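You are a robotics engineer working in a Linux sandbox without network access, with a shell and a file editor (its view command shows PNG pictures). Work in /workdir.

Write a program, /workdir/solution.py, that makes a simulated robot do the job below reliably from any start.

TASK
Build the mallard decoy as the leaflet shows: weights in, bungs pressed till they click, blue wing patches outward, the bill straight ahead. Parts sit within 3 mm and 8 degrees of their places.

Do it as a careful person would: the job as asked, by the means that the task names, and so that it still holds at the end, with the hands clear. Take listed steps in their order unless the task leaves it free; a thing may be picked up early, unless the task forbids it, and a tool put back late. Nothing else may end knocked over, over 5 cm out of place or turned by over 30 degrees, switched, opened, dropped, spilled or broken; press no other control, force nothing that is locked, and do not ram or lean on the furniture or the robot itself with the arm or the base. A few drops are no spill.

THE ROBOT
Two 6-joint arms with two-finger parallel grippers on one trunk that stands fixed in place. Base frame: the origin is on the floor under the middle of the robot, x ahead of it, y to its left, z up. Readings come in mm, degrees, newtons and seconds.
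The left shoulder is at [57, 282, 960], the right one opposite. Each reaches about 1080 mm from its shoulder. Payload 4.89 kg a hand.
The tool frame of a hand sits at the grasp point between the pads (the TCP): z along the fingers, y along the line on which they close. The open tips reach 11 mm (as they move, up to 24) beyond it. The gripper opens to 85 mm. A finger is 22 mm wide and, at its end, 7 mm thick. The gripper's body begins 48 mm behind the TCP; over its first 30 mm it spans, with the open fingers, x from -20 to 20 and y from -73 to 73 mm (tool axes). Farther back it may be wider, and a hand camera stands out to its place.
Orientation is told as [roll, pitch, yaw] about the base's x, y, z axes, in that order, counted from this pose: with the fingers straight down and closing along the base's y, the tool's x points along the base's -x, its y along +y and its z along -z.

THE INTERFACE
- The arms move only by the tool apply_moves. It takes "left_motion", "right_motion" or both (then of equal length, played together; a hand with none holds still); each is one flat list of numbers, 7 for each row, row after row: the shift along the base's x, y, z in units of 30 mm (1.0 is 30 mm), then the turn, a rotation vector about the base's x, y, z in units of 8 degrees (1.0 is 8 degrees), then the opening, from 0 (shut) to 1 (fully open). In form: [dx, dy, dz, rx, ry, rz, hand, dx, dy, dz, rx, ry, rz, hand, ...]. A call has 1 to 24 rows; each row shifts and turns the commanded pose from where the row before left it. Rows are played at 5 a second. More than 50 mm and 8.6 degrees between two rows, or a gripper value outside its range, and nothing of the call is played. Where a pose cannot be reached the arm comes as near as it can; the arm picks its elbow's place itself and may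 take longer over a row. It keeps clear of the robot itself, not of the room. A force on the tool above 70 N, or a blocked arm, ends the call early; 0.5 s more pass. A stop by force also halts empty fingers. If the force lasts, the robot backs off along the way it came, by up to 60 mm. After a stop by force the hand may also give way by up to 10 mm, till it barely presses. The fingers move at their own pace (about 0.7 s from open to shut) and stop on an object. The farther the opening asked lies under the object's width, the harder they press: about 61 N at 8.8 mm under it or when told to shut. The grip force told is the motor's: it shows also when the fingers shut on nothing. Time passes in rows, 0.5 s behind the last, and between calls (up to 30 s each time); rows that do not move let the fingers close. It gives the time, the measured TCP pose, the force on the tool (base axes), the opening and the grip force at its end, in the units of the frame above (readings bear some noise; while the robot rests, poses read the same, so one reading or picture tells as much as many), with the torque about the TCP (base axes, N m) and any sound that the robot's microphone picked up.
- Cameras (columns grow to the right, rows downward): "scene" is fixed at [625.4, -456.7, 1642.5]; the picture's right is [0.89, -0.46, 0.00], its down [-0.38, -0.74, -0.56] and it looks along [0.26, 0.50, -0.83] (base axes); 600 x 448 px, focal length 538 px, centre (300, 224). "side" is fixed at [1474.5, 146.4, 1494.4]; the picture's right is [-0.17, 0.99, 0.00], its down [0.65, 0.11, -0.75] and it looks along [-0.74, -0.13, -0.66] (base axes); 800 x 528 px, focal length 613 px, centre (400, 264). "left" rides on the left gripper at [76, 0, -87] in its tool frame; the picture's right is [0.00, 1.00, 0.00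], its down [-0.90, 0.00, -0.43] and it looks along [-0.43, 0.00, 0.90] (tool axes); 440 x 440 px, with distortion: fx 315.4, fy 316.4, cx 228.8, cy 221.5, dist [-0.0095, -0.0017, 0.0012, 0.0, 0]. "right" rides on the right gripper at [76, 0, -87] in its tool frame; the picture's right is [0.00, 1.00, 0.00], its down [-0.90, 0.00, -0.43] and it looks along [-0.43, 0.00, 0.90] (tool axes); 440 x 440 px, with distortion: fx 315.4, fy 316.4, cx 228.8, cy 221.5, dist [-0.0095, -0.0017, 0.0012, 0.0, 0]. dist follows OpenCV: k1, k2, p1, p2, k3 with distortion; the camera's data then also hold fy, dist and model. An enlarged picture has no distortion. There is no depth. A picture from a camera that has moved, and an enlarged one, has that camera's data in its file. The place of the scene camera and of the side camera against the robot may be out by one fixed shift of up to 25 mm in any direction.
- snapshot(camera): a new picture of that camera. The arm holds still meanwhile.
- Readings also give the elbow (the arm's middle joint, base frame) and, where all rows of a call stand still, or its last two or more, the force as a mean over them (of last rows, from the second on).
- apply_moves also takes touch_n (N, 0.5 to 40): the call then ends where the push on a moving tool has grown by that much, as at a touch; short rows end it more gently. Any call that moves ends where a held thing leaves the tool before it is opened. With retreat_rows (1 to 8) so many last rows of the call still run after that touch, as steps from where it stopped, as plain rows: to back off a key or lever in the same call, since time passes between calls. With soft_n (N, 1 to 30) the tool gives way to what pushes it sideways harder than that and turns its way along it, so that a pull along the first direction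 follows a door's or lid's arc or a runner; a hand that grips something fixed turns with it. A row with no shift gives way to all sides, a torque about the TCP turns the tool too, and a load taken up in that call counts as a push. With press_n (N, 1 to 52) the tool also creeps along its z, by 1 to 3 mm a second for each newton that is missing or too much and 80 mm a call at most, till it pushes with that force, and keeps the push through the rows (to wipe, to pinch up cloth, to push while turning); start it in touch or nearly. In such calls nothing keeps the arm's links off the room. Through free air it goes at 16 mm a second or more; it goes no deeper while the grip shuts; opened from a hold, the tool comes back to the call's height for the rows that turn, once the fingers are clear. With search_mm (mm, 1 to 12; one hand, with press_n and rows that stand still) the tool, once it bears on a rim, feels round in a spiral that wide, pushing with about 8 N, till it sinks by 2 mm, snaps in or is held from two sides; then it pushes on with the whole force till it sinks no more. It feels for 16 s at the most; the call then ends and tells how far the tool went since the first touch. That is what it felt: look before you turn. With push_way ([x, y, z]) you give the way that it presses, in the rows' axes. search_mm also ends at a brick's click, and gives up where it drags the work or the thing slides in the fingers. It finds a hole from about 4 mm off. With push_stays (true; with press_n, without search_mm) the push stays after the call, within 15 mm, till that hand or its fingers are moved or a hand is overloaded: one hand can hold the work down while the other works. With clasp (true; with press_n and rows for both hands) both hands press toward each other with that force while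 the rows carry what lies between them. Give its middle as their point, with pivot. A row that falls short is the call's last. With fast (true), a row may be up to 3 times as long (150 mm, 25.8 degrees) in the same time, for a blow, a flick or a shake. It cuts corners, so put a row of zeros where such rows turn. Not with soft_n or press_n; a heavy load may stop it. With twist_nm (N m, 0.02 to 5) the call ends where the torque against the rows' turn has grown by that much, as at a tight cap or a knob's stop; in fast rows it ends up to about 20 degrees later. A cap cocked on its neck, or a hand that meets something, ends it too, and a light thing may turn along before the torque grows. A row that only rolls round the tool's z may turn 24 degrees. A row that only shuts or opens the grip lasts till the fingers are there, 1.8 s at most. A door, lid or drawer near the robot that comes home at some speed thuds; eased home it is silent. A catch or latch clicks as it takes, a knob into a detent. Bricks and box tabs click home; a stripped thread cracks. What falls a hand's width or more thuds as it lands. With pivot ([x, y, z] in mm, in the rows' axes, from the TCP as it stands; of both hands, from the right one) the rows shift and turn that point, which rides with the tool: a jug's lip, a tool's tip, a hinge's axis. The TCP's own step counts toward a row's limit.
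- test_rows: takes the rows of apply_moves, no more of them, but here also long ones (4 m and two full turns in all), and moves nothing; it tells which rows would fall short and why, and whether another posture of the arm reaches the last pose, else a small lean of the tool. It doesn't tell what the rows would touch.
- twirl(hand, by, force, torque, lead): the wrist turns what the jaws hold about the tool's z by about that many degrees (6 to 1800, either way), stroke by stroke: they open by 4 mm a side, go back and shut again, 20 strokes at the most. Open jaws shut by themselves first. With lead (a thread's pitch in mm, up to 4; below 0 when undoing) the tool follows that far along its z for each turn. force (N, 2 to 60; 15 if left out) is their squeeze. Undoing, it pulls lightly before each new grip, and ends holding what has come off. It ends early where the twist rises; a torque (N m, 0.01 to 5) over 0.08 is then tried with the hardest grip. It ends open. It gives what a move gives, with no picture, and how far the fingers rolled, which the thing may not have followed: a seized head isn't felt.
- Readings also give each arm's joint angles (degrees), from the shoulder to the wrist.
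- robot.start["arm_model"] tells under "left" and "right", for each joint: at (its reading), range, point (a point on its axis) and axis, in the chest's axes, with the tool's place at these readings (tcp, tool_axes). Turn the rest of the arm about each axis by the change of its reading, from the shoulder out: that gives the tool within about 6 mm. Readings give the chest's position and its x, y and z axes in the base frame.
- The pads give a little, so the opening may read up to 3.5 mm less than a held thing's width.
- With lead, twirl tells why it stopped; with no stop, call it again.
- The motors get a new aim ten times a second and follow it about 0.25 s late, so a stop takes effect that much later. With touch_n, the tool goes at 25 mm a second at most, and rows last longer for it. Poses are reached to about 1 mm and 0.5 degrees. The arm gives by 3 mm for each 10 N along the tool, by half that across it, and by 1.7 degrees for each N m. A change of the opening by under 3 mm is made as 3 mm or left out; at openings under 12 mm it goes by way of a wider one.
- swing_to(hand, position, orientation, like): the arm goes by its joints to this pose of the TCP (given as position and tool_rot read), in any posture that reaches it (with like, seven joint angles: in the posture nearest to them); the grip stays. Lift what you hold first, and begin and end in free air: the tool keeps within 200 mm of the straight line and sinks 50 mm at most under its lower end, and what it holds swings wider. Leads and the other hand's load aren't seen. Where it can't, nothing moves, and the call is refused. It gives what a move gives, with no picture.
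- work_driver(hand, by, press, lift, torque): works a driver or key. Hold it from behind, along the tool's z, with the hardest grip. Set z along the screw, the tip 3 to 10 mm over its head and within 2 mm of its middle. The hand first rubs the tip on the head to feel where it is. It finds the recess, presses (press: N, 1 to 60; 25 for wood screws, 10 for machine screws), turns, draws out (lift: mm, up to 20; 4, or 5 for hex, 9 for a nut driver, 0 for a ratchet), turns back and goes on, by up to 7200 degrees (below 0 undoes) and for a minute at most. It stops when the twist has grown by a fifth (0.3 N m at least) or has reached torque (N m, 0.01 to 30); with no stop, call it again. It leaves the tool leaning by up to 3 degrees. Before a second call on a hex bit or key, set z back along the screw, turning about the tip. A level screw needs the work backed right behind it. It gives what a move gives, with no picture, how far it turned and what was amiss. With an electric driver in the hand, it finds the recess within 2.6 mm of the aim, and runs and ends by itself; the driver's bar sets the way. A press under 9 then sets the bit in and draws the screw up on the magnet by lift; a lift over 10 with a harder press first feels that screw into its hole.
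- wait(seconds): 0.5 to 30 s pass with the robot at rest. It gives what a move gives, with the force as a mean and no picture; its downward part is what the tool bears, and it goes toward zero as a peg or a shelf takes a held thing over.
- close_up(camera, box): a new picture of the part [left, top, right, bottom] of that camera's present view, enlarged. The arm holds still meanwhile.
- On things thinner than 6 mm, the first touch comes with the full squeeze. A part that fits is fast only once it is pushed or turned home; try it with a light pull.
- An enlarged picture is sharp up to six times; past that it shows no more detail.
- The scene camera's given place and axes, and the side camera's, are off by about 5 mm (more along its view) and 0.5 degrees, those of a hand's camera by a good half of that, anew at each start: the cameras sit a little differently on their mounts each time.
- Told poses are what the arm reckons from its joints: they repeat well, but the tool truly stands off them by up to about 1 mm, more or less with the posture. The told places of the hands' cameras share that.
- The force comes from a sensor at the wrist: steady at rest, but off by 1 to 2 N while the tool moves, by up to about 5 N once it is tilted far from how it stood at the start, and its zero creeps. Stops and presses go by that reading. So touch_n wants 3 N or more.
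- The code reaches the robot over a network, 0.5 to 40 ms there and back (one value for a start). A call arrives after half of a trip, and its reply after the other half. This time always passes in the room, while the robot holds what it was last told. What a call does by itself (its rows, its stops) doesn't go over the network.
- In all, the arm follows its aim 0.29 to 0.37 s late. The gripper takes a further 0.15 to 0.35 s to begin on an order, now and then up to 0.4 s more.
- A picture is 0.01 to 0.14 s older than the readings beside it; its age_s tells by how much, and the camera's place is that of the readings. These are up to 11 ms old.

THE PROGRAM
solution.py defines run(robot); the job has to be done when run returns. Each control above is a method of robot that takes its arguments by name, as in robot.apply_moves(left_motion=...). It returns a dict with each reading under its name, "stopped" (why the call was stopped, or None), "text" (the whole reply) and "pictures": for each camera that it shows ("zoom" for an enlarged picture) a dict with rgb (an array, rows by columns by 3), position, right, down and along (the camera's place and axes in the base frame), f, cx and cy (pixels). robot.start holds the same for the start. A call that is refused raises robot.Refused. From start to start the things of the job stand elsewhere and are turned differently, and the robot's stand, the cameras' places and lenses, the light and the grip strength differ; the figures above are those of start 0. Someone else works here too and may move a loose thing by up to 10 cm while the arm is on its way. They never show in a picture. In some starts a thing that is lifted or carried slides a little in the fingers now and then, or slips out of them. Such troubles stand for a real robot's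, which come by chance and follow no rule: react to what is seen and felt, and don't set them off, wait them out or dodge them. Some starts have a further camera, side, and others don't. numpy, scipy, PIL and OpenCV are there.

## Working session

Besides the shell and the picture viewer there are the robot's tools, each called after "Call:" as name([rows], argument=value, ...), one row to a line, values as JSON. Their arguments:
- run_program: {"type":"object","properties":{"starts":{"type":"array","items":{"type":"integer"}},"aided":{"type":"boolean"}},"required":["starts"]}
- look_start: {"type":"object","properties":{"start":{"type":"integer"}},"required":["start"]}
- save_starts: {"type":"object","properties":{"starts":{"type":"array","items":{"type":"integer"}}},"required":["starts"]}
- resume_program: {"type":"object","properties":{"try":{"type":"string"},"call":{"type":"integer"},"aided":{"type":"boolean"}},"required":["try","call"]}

Start 0 reads:
time_s: 0.0
left_position: [585.5, 273.5, 1068.1]
left_tool_rot: [0.0, -0.1, 0.0]
left_ft_force: [0.0, 0.0, 0.0]
left_ft_torque: [0.0, 0.0, 0.0]
left_grip_width: 85.1
left_gripper_force: 0.0
left_joint angles: [1.4, 5.9, 0.0, 94.8, 100.7, 90.0, 1.4]
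left_elbow: [103.1, 412.1, 1383.0]
right_position: [536.4, -285.8, 1090.9]
right_tool_rot: [0.0, 0.0, 0.0]
right_ft_force: [0.0, 0.0, 0.0]
right_ft_torque: [0.0, 0.0, 0.0]
right_grip_width: 85.1
right_gripper_force: 0.1
right_joint angles: [0.0, -1.6, 0.0, 99.2, 97.6, 90.0, 0.0]
right_elbow: [47.9, -413.0, 1385.1]
chest position: [-0.2, -0.1, 960.0]
chest axes: [[1.0, 0.0, 0.0], [0.0, 1.0, 0.0], [0.0, 0.0, 1.0]]
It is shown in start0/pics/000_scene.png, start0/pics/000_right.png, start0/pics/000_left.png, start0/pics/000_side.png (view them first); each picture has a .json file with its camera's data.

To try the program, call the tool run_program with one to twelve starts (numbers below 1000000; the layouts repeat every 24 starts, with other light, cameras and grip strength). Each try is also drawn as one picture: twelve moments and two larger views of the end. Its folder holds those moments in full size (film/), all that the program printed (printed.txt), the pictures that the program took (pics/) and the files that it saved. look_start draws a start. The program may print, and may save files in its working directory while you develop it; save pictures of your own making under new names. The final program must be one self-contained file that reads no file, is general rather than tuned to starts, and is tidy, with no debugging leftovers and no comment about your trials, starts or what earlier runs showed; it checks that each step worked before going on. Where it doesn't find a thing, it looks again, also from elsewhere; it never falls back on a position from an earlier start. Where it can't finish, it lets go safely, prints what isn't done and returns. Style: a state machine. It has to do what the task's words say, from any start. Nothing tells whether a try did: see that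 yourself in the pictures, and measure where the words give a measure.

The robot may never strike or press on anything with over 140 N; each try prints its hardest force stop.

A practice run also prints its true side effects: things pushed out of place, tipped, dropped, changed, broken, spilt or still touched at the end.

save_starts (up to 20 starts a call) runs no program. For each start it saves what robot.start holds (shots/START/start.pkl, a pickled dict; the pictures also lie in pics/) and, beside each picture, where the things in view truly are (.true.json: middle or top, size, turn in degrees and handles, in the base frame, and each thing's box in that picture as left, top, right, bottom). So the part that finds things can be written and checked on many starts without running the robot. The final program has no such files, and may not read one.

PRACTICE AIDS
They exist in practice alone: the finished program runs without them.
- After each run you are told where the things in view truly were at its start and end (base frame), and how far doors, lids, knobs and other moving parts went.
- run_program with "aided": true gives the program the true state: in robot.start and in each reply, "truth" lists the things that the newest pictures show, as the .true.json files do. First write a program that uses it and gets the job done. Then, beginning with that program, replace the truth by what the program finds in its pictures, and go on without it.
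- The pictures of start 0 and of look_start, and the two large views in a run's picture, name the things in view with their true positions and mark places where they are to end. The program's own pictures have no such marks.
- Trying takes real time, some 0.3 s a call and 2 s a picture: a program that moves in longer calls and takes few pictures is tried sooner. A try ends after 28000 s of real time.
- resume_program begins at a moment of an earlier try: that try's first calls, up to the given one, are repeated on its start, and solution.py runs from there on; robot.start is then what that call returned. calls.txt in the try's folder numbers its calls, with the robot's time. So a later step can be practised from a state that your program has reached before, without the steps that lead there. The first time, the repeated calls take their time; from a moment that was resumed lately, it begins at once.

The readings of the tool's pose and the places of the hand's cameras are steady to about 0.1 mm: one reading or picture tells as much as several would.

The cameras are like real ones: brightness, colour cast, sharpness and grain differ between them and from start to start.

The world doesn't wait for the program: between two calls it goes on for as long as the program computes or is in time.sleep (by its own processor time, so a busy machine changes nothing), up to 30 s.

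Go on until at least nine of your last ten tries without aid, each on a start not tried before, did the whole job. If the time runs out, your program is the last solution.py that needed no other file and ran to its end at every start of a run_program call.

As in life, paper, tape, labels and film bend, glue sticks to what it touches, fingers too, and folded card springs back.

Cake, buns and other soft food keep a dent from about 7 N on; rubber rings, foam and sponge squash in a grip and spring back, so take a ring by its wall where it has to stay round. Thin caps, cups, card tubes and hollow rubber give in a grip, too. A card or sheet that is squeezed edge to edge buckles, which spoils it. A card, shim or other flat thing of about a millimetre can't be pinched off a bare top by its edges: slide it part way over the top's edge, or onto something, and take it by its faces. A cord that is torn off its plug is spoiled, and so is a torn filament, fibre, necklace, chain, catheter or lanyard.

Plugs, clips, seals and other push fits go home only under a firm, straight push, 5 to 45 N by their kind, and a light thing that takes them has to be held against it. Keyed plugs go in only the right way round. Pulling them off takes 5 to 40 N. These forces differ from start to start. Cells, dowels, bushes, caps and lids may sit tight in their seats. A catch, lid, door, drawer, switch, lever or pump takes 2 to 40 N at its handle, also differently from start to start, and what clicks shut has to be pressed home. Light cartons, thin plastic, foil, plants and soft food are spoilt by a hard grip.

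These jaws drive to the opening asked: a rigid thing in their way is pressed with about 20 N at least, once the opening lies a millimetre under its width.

```bash
cd /workdir; ls -laR . | head -50; cat start0/pics/*.json; nproc; free -g; python3 -c "import numpy, scipy, cv2, sys; print(sys.version, numpy.__version__, scipy.__version__, cv2.__version__)"
```

```text
.:
total 16
drwxr-xr-x  4 agent agent 4096 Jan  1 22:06 .
drwxr-xr-x 22 root  root  4096 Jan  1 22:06 ..
drwxr-xr-x  2 agent agent 4096 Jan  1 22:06 pics
drwxr-xr-x  3 agent agent 4096 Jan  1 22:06 start0

./pics:
total 8
drwxr-xr-x 2 agent agent 4096 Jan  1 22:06 .
drwxr-xr-x 4 agent agent 4096 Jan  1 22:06 ..

./start0:
total 12
drwxr-xr-x 3 agent agent 4096 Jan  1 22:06 .
drwxr-xr-x 4 agent agent 4096 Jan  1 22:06 ..
drwxr-xr-x 2 agent agent 4096 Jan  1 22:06 pics

./start0/pics:
total 1572
drwxr-xr-x 2 agent agent   4096 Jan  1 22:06 .
drwxr-xr-x 3 agent agent   4096 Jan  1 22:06 ..
-rw-r--r-- 1 agent agent    270 Jan  1  1970 000_left.json
-rw-r--r-- 1 agent agent 266265 Jan  1  1970 000_left.png
-rw-r--r-- 1 agent agent    270 Jan  1  1970 000_right.json
-rw-r--r-- 1 agent agent 230070 Jan  1  1970 000_right.png
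-rw-r--r-- 1 agent agent    197 Jan  1  1970 000_scene.json
-rw-r--r-- 1 agent agent 438534 Jan  1  1970 000_scene.png
-rw-r--r-- 1 agent agent    196 Jan  1  1970 000_side.json
-rw-r--r-- 1 agent agent 637376 Jan  1  1970 000_side.png
{"position": [509.2, 273.4, 1155.9], "right": [-0.0003, 1.0, 0.0011], "down": [0.9019, -0.0002, 0.4319], "along": [0.4319, 0.0011, -0.9019], "f": 315.4, "cx": 228.8, "cy": 221.5, "fy": 316.4, "dist": [-0.0095, -0.0017, 0.0012, 0.0, 0], "model": "radial", "age_s": 0.119}{"position": [459.3, -285.6, 1177.2], "right": [-0.0009, 1.0, 0.0011], "down": [0.9025, 0.0004, 0.4307], "along": [0.4307, 0.0014, -0.9025], "f": 315.4, "cx": 228.8, "cy": 221.5, "fy": 316.4, "dist": [-0.0095, -0.0017, 0.0012, 0.0, 0], "model": "radial", "age_s": 0.129}{"position": [625.4, -456.7, 1642.5], "right": [0.8877, -0.4604, 0.0], "down": [-0.3816, -0.7357, -0.5595], "along": [0.2576, 0.4967, -0.8288], "f": 538.4, "cx": 300.0, "cy": 224.0, "age_s": 0.123}{"position": [1474.5, 146.4, 1494.4], "right": [-0.1722, 0.9851, 0.0], "down": [0.6532, 0.1142, -0.7485], "along": [-0.7373, -0.1289, -0.6631], "f": 612.6, "cx": 400.0, "cy": 264.0, "age_s": 0.13}2
               total        used        free      shared  buff/cache   available
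Mem:               3           0           3           0           0           3
Swap:              0           0           0
3.13.15 (main, Aug  5 2026, 12:25:43) [GCC 15.3.0] 2.3.5 1.16.1 4.12.0
```

View /workdir/start0/pics/000_scene.png

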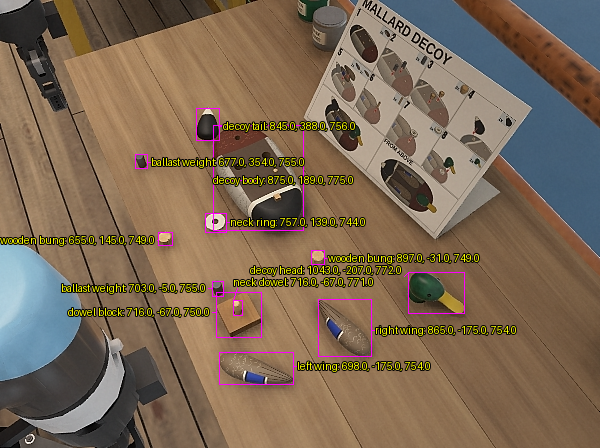

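View /workdir/start0/pics/000_right.png

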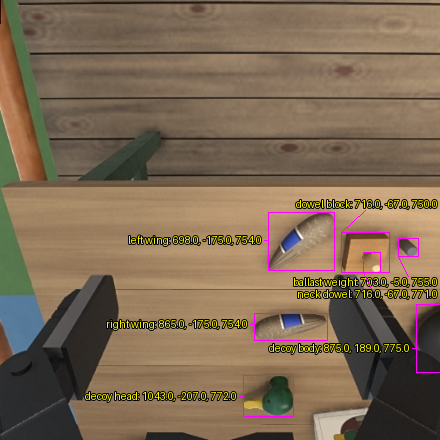

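View /workdir/start0/pics/000_left.png

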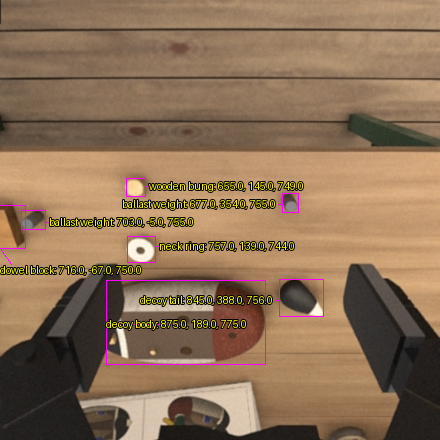

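View /workdir/start0/pics/000_side.png

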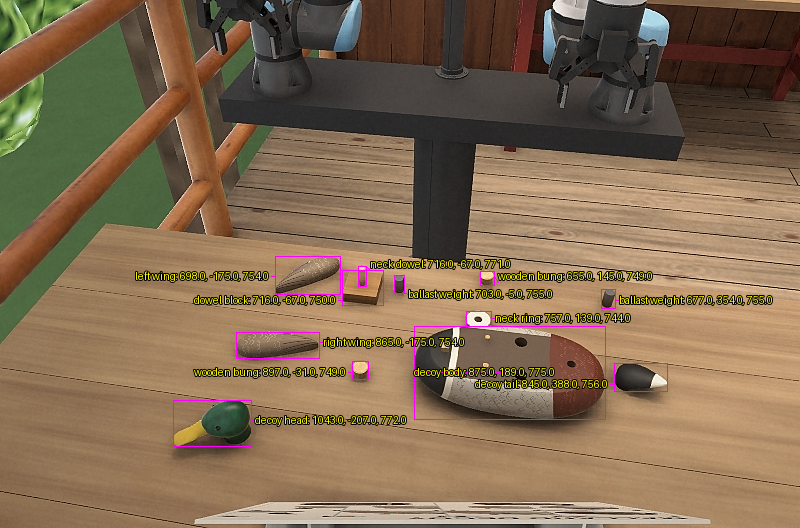

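Call:
save_starts(starts=[0,1,2,3,4,5,6,7,8,9,10,11,12,13,14,15,16,17,18,19])

```text
shots/0: start.pkl, pics/000_scene.true.json, pics/000_right.true.json, pics/000_left.true.json, pics/000_side.true.json
shots/1: start.pkl, pics/000_scene.true.json, pics/000_right.true.json, pics/000_left.true.json, pics/000_side.true.json
shots/2: start.pkl, pics/000_scene.true.json, pics/000_right.true.json, pics/000_left.true.json, pics/000_side.true.json
shots/3: start.pkl, pics/000_scene.true.json, pics/000_right.true.json, pics/000_left.true.json, pics/000_side.true.json
shots/4: start.pkl, pics/000_scene.true.json, pics/000_right.true.json, pics/000_left.true.json, pics/000_side.true.json
shots/5: start.pkl, pics/000_scene.true.json, pics/000_right.true.json, pics/000_left.true.json, pics/000_side.true.json
shots/6: start.pkl, pics/000_scene.true.json, pics/000_right.true.json, pics/000_left.true.json, pics/000_side.true.json
shots/7: start.pkl, pics/000_scene.true.json, pics/000_right.true.json, pics/000_left.true.json, pics/000_side.true.json
shots/8: start.pkl, pics/000_scene.true.json, pics/000_right.true.json, pics/000_left.true.json, pics/000_side.true.json
shots/9: start.pkl, pics/000_scene.true.json, pics/000_right.true.json, pics/000_left.true.json, pics/000_side.true.json
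shots/10: start.pkl, pics/000_scene.true.json, pics/000_right.true.json, pics/000_left.true.json, pics/000_side.true.json
shots/11: start.pkl, pics/000_scene.true.json, pics/000_right.true.json, pics/000_left.true.json, pics/000_side.true.json
shots/12: start.pkl, pics/000_scene.true.json, pics/000_right.true.json, pics/000_left.true.json, pics/000_side.true.json
shots/13: start.pkl, pics/000_scene.true.json, pics/000_right.true.json, pics/000_left.true.json, pics/000_side.true.json
shots/14: start.pkl, pics/000_scene.true.json, pics/000_right.true.json, pics/000_left.true.json, pics/000_side.true.json
shots/15: start.pkl, pics/000_scene.true.json, pics/000_right.true.json, pics/000_left.true.json, pics/000_side.true.json
shots/16: start.pkl, pics/000_scene.true.json, pics/000_right.true.json, pics/000_left.true.json, pics/000_side.true.json
shots/17: start.pkl, pics/000_scene.true.json, pics/000_right.true.json, pics/000_left.true.json, pics/000_side.true.json
shots/18: start.pkl, pics/000_scene.true.json, pics/000_right.true.json, pics/000_left.true.json, pics/000_side.true.json
shots/19: start.pkl, pics/000_scene.true.json, pics/000_right.true.json, pics/000_left.true.json, pics/000_side.true.json
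```

```bash
cd /workdir; cat > solution.py <<'EOF'
def run(robot):
    print(robot.start.keys())
    print(robot.start['text'])
    print(robot.start.get('truth'))
    print(robot.start['arm_model'])
    print([m for m in dir(robot)])
    r = robot.close_up(camera='scene', box=[300,0,540,240])
    print(r.keys()); print(r['text'])
    print({k:(v if k!='rgb' else v.shape) for k,v in r['pictures']['zoom'].items()})
    r = robot.close_up(camera='scene', box=[310,0,430,120])
    r = robot.close_up(camera='scene', box=[400,30,530,160])
    r = robot.close_up(camera='scene', box=[310,70,430,190])
    r = robot.close_up(camera='scene', box=[370,110,490,230])
    r = robot.close_up(camera='side', box=[410,300,680,430])
    r = robot.close_up(camera='side', box=[160,240,420,460])
EOF
```

```text
(no output)
```

Call:
run_program(starts=[0], aided=true)

```text
start 0: the program ran to its end; ended at 0 s after 7 calls; force stops 0; side effects: none; picture: runs/002_start0/film.png
truly, at the start (base frame, mm): decoy body middle [875.0, 189.0, 775.0], turned 91.0 degrees; ballast weight middle [677.0, 354.0, 755.0], turned -16.0 degrees; left wing middle [698.0, -175.0, 754.0], turned 131.0 degrees; ballast weight middle [703.0, -5.0, 755.0], turned -172.0 degrees; right wing middle [865.0, -175.0, 754.0], turned -73.0 degrees; decoy tail middle [845.0, 388.0, 756.0], turned -117.0 degrees; neck dowel middle [716.0, -67.0, 771.0], turned -89.0 degrees; neck ring middle [757.0, 139.0, 744.0], turned -79.0 degrees; decoy head middle [1043.0, -207.0, 772.0], turned -60.0 degrees; wooden bung middle [897.0, -31.0, 749.0], turned 9.0 degrees; wooden bung middle [655.0, 145.0, 749.0], turned -42.0 degrees; dowel block middle [716.0, -67.0, 750.0], turned -89.0 degrees
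truly, at the end (base frame, mm): decoy body middle [875.0, 189.0, 775.0], turned 91.0 degrees; ballast weight middle [677.0, 354.0, 755.0], turned -16.0 degrees; left wing middle [698.0, -175.0, 754.0], turned 131.0 degrees; ballast weight middle [703.0, -5.0, 755.0], turned -172.0 degrees; right wing middle [865.0, -175.0, 754.0], turned -73.0 degrees; decoy tail middle [845.0, 388.0, 756.0], turned -117.0 degrees; neck dowel middle [716.0, -67.0, 771.0], turned -89.0 degrees; neck ring middle [757.0, 139.0, 744.0], turned -79.0 degrees; decoy head middle [1043.0, -207.0, 772.0], turned -60.0 degrees; wooden bung middle [897.0, -31.0, 749.0], turned 9.0 degrees; wooden bung middle [655.0, 145.0, 749.0], turned -42.0 degrees; dowel block middle [716.0, -67.0, 750.0], turned -89.0 degrees
ze': [24.0, 24.0, 19.0], 'yaw': -42.0, 'tilt': 0, 'foot_top_z': [740.0, 759.0]}, {'name': 'dowel block', 'centre': [716.0, -67.0, 750.0], 'size': [60.0, 60.0, 20.0], 'yaw': -89.0, 'tilt': 0, 'foot_top_z': [740.0, 760.0]}]
{'left': {'at': [1.36, 5.85, 0.0, 94.82, 100.73, 89.98, 1.4], 'range': [[-170.0, 170.0], [-95.0, 112.0], [0.0, 0.0], [2.0, 164.0], [-66.0, 273.0], [-170.0, 170.0], [-175.0, 175.0]], 'point': [[60.0, 420.0, 0.0], [56.7, 282.0, 0.0], [56.7, 282.0, 0.0], [103.2, 412.0, 422.8], [488.3, 402.8, 350.2], [485.3, 275.8, 350.2], [585.3, 273.4, 250.3]], 'axis': [[0.0, 0.0, -1.0], [0.0238, 0.9997, 0.0], [0.0, 0.0, 0.0], [0.0238, 0.9997, 0.0], [-0.0238, -0.9997, 0.0], [0.9997, -0.0238, 0.0011], [-0.0011, 0.0003, 1.0]], 'slides': [False, False, False, False, False, False, False], 'tcp': [585.5, 273.4, 108.3], 'tool_axes': [[-1.0, -0.0006, -0.0011], [-0.0006, 1.0, -0.0003], [0.0011, -0.0003, -1.0]]}, 'right': {'at': [0.04, -1.63, 0.0, 99.24, 97.61, 90.04, -0.01], 'range': [[-170.0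, 170.0], [-95.0, 112.0], [0.0, 0.0], [2.0, 164.0], [-66.0, 273.0], [-170.0, 170.0], [-175.0, 175.0]], 'point': [[60.0, -420.0, 0.0], [59.9, -282.0, 0.0], [59.9, -282.0, 0.0], [47.9, -413.0, 424.8], [436.5, -412.7, 372.9], [436.4, -285.7, 372.9], [536.4, -285.7, 272.9]], 'axis': [[0.0, 0.0, 1.0], [-0.0007, 1.0, 0.0], [0.0, 0.0, 0.0], [-0.0007, 1.0, 0.0], [0.0007, -1.0, 0.0], [-1.0, -0.0007, 0.0001], [-0.0001, -0.0006, -1.0]], 'slides': [False, False, False, False, False, False, False], 'tcp': [536.4, -285.8, 130.8], 'tool_axes': [[-1.0, -0.0008, 0.0001], [-0.0008, 1.0, -0.0006], [-0.0001, -0.0006, -1.0]]}}
['Refused', '__class__', '__copy__', '__deepcopy__', '__delattr__', '__dict__', '__dir__', '__doc__', '__eq__', '__firstlineno__', '__format__', '__ge__', '__getattr__', '__getattribute__', '__getstate__', '__gt__', '__hash__', '__init__', '__init_subclass__', '__le__', '__lt__', '__module__', '__ne__', '__new__', '__reduce__', '__reduce_ex__', '__repr__', '__setattr__', '__sizeof__', '__static_attributes__', '__str__', '__subclasshook__', '__weakref__', '_answer', '_n', 'start']
dict_keys(['stopped', 'text', '1.87 times; it has an f, cx and cy of its own', 'truth', 'pictures'])
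1.87 times; it has an f, cx and cy of its own
{'position': array([ 625.4, -456.7, 1642.5]), 'right': array([ 0.8877, -0.4604,  0.    ]), 'down': array([-0.3816, -0.7357, -0.5595]), 'along': array([ 0.2576,  0.4967, -0.8288]), 'f': 1005.0, 'cx': 76.0, 'cy': 418.1, 'age_s': 0.106, 'rgb': (448, 600, 3)}
```

```bash
cd /workdir; ls -R runs/002_start0 | head -60; cat runs/002_start0/printed.txt | cut -c1-3500; cat runs/002_start0/calls.txt; cat shots/0/pics/000_scene.true.json
```

```text
runs/002_start0:
calls.txt
film
film.png
pics
printed.txt
solution.py

runs/002_start0/film:
00_0s.png
01_0s.png
02_0s.png
03_0s.png
04_0s.png
05_0s.png
06_0s.png
07_0s.png
08_0s.png
09_0s.png
10_0s.png
11_0s.png

runs/002_start0/pics:
000_left.json
000_left.png
000_right.json
000_right.png
000_scene.json
000_scene.png
000_side.json
000_side.png
001_zoom.json
001_zoom.png
002_zoom.json
002_zoom.png
003_zoom.json
003_zoom.png
004_zoom.json
004_zoom.png
005_zoom.json
005_zoom.png
006_zoom.json
006_zoom.png
007_zoom.json
007_zoom.png
dict_keys(['stopped', 'text', 'time_s', 'left_position', 'left_tool_rot', 'left_ft_force', 'left_ft_torque', 'left_grip_width', 'left_gripper_force', 'left_joint angles', 'left_elbow', 'right_position', 'right_tool_rot', 'right_ft_force', 'right_ft_torque', 'right_grip_width', 'right_gripper_force', 'right_joint angles', 'right_elbow', 'chest position', 'chest axes', 'truth', 'pictures', 'arm_model'])
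time_s: 0.0
left_position: [585.5, 273.5, 1068.1]
left_tool_rot: [0.0, -0.1, 0.0]
left_ft_force: [0.0, 0.0, 0.0]
left_ft_torque: [0.0, 0.0, 0.0]
left_grip_width: 85.1
left_gripper_force: 0.0
left_joint angles: [1.4, 5.9, 0.0, 94.8, 100.7, 90.0, 1.4]
left_elbow: [103.1, 412.1, 1383.0]
right_position: [536.4, -285.8, 1090.9]
right_tool_rot: [0.0, 0.0, 0.0]
right_ft_force: [0.0, 0.0, 0.0]
right_ft_torque: [0.0, 0.0, 0.0]
right_grip_width: 85.1
right_gripper_force: 0.1
right_joint angles: [0.0, -1.6, 0.0, 99.2, 97.6, 90.0, 0.0]
right_elbow: [47.9, -413.0, 1385.1]
chest position: [-0.2, -0.1, 960.0]
chest axes: [[1.0, 0.0, 0.0], [0.0, 1.0, 0.0], [0.0, 0.0, 1.0]]
[{'name': 'decoy body', 'centre': [875.0, 189.0, 775.0], 'size': [279.0, 140.0, 71.0], 'yaw': 91.0, 'tilt': 0, 'foot_top_z': [740.0, 811.0]}, {'name': 'ballast weight', 'centre': [677.0, 354.0, 755.0], 'size': [18.0, 18.0, 30.0], 'yaw': -16.0, 'tilt': 0, 'foot_top_z': [740.0, 770.0]}, {'name': 'left wing', 'centre': [698.0, -175.0, 754.0], 'size': [130.0, 41.0, 27.0], 'yaw': 131.0, 'tilt': 0, 'foot_top_z': [740.0, 767.0]}, {'name': 'ballast weight', 'centre': [703.0, -5.0, 755.0], 'size': [18.0, 18.0, 30.0], 'yaw': -172.0, 'tilt': 0, 'foot_top_z': [740.0, 770.0]}, {'name': 'right wing', 'centre': [865.0, -175.0, 754.0], 'size': [130.0, 41.0, 27.0], 'yaw': -73.0, 'tilt': 0, 'foot_top_z': [740.0, 767.0]}, {'name': 'decoy tail', 'centre': [845.0, 388.0, 756.0], 'size': [71.0, 50.0, 31.0], 'yaw': -117.0, 'tilt': 0, 'foot_top_z': [740.0, 771.0]}, {'name': 'neck dowel', 'centre': [716.0, -67.0, 771.0], 'size': [12.0, 12.0, 50.0], 'yaw': -89.0, 'tilt': 0, 'foot_top_z': [746.0, 796.0]}, {'name': 'neck ring', 'centre': [757.0, 139.0, 744.0], 'size': [41.0, 41.0, 9.0], 'yaw': -79.0, 'tilt': 0, 'foot_top_z': [740.0, 749.0]}, {'name':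 'decoy head', 'centre': [1043.0, -207.0, 772.0], 'size': [106.0, 45.0, 64.0], 'yaw': -60.0, 'tilt': 0, 'foot_top_z': [740.0, 804.0]}, {'name': 'wooden bung', 'centre': [897.0, -31.0, 749.0], 'size': [24.0, 24.0, 19.0], 'yaw': 9.0, 'tilt': 0, 'foot_top_z': [740.0, 759.0]}, {'name': 'wooden bung', 'centre': [655.0, 145.0, 749.0], 'size': [24.0, 24.0, 19.0], 'yaw': -42.0, 'tilt': 0, 'foot_top_z': [740.0, 759.0]}, {'name': 'dowel block', 'centre': [716.0, -67.0, 750.0], 'size': [60.0, 60.0, 20.0], 'yaw': -89.0, 'tilt': 0, 'foot_top_z': [740.0, 760.0]}]
{'left': {'at': [1.36, 5.85, 0.0, 94.82, 100.73, 89.98, 1.4], 'range': [[-170.0, 170.0], [-95.0, 112.0], [0.0, 0.0], [2.0, 164.0], [-66.0, 273.0], [-170.0, 170.0], [-175.0, 175.0]], 'point': [[60.0, 420.0, 0.0], [56.7, 282.0, 0.0], [56.7, 282.0, 0.0], [103.2, 412.0, 422.8], [488.3, 402.8, 350.2], [485.3, 275.8, 350.2], [585.3, 273.4, 250.3]], 'axis': [[0.0, 0.0, -1.0], [0.0238, 0.9997, 0.0], [0.0, 0.0, 0.0], [0.0238, 0.9997, 0.0], [-0.0238, -0.9997, 0.0], [0.9997, -0.0238, 0.0011], [-0.0011, 0.0003, 1.0]], 'slides': [False, False, False, False, False, False, False], 'tcp': [585.5, 273.4, 108.3], 'tool_axes': [[-1.0, -0.0006, -0.0011], [-0.0006, 1.0, -0.0003], [0.0011, -0.0003, -1.0]]}, 'right': {'at': [0.04, -1.63, 0.0, 99.24, 97.61, 90.04, -0.01], 'range': [[-170.0, 170.0], [-95.0, 112.0], [0.0, 0.0], [2.0, 164.0], [-66.0, 273.0], [-170.0, 170.0], [-175.0, 175.0]], 'point': [[60.0, -420.0, 0.0], [59.9, -282.0, 0.0], [59.9, -282.0, 0.0], [47.9, -413.0, 424.8], [436.5, -412.7, 372.9], [436.4, -285.7, 372.9], [536.4, -285.7, 272.9]], 'axis': [[0.0, 0.0, 1.0], [-0.0007, 1.0, 0.0], [0.0, 0.0, 0.0], [-0.0007, 1.0, 0.0], [0.0007, -1.0, 0.0], [-1.0, -0.0007, 0.0001], [-0.0001, -0.0006, -1.0]], 'slides': [False, False, False, False,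 False, False, False], 'tcp': [536.4, -285.8, 130.8], 'tool_axes': [[-1.0, -0.0008, 0.0001], [-0.0008, 1.0, -0.0006], [-0.0001, -0.0006, -1.0]]}}
['Refused', '__class__', '__copy__', '__deepcopy__', '__delattr__', '__dict__', '__dir__', '__doc__', '__eq__', '__firstlineno__', '__format__', '__ge__', '__getattr__', '__getattribute__', '__getstate__', '__gt__', '__hash__', '__init__', '__init_subclass__', '__le__', '__lt__', '__module__', '__ne__', '__new__', '__reduce__', '__reduce_ex__', '__repr__', '__setattr__', '__sizeof__', '__static_attributes__', '__str__', '__subclasshook__', '__weakref__', '_answer', '_n', 'start']
dict_keys(['stopped', 'text', '1.87 times; it has an f, cx and cy of its own', 'truth', 'pictures'])
1.87 times; it has an f, cx and cy of its own
{'position': array([ 625.4, -456.7, 1642.5]), 'right': array([ 0.8877, -0.4604,  0.    ]), 'down': array([-0.3816, -0.7357, -0.5595]), 'along': array([ 0.2576,  0.4967, -0.8288]), 'f': 1005.0, 'cx': 76.0, 'cy': 418.1, 'age_s': 0.106, 'rgb': (448, 600, 3)}
1 0.1 s close_up
2 0.1 s close_up
3 0.1 s close_up
4 0.1 s close_up
5 0.1 s close_up
6 0.1 s close_up
7 0.1 s close_up
{"time_s": 0.0, "things": [{"name": "decoy body", "centre": [875.0, 189.0, 775.0], "size": [279.0, 140.0, 71.0], "yaw": 91.0, "tilt": 0, "foot_top_z": [740.0, 811.0], "box": [213, 125, 303, 230]}, {"name": "ballast weight", "centre": [677.0, 354.0, 755.0], "size": [18.0, 18.0, 30.0], "yaw": -16.0, "tilt": 0, "foot_top_z": [740.0, 770.0], "box": [135, 154, 147, 168]}, {"name": "left wing", "centre": [698.0, -175.0, 754.0], "size": [130.0, 41.0, 27.0], "yaw": 131.0, "tilt": 0, "foot_top_z": [740.0, 767.0], "box": [219, 352, 293, 384]}, {"name": "ballast weight", "centre": [703.0, -5.0, 755.0], "size": [18.0, 18.0, 30.0], "yaw": -172.0, "tilt":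 0, "foot_top_z": [740.0, 770.0], "box": [212, 281, 223, 296]}, {"name": "right wing", "centre": [865.0, -175.0, 754.0], "size": [130.0, 41.0, 27.0], "yaw": -73.0, "tilt": 0, "foot_top_z": [740.0, 767.0], "box": [318, 299, 371, 356]}, {"name": "decoy tail", "centre": [845.0, 388.0, 756.0], "size": [71.0, 50.0, 31.0], "yaw": -117.0, "tilt": 0, "foot_top_z": [740.0, 771.0], "box": [196, 108, 219, 140]}, {"name": "neck dowel", "centre": [716.0, -67.0, 771.0], "size": [12.0, 12.0, 50.0], "yaw": -89.0, "tilt": 0, "foot_top_z": [746.0, 796.0], "box": [233, 300, 242, 315]}, {"name": "neck ring", "centre": [757.0, 139.0, 744.0], "size": [41.0, 41.0, 9.0], "yaw": -79.0, "tilt": 0, "foot_top_z": [740.0, 749.0], "box": [205, 213, 226, 232]}, {"name": "decoy head", "centre": [1043.0, -207.0, 772.0], "size": [106.0, 45.0, 64.0], "yaw": -60.0, "tilt": 0, "foot_top_z": [740.0, 804.0], "box": [408, 272, 464, 313]}, {"name": "wooden bung", "centre": [897.0, -31.0, 749.0], "size": [24.0, 24.0, 19.0], "yaw": 9.0, "tilt": 0, "foot_top_z": [740.0, 759.0], "box": [311, 250, 324, 264]}, {"name": "wooden bung", "centre": [655.0, 145.0, 749.0], "size": [24.0, 24.0, 19.0], "yaw": -42.0, "tilt": 0, "foot_top_z": [740.0, 759.0], "box": [158, 232, 172, 245]}, {"name": "dowel block", "centre": [716.0, -67.0, 750.0], "size": [60.0, 60.0, 20.0], "yaw": -89.0, "tilt": 0, "foot_top_z": [740.0, 760.0], "box": [216, 292, 261, 337]}]}
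```

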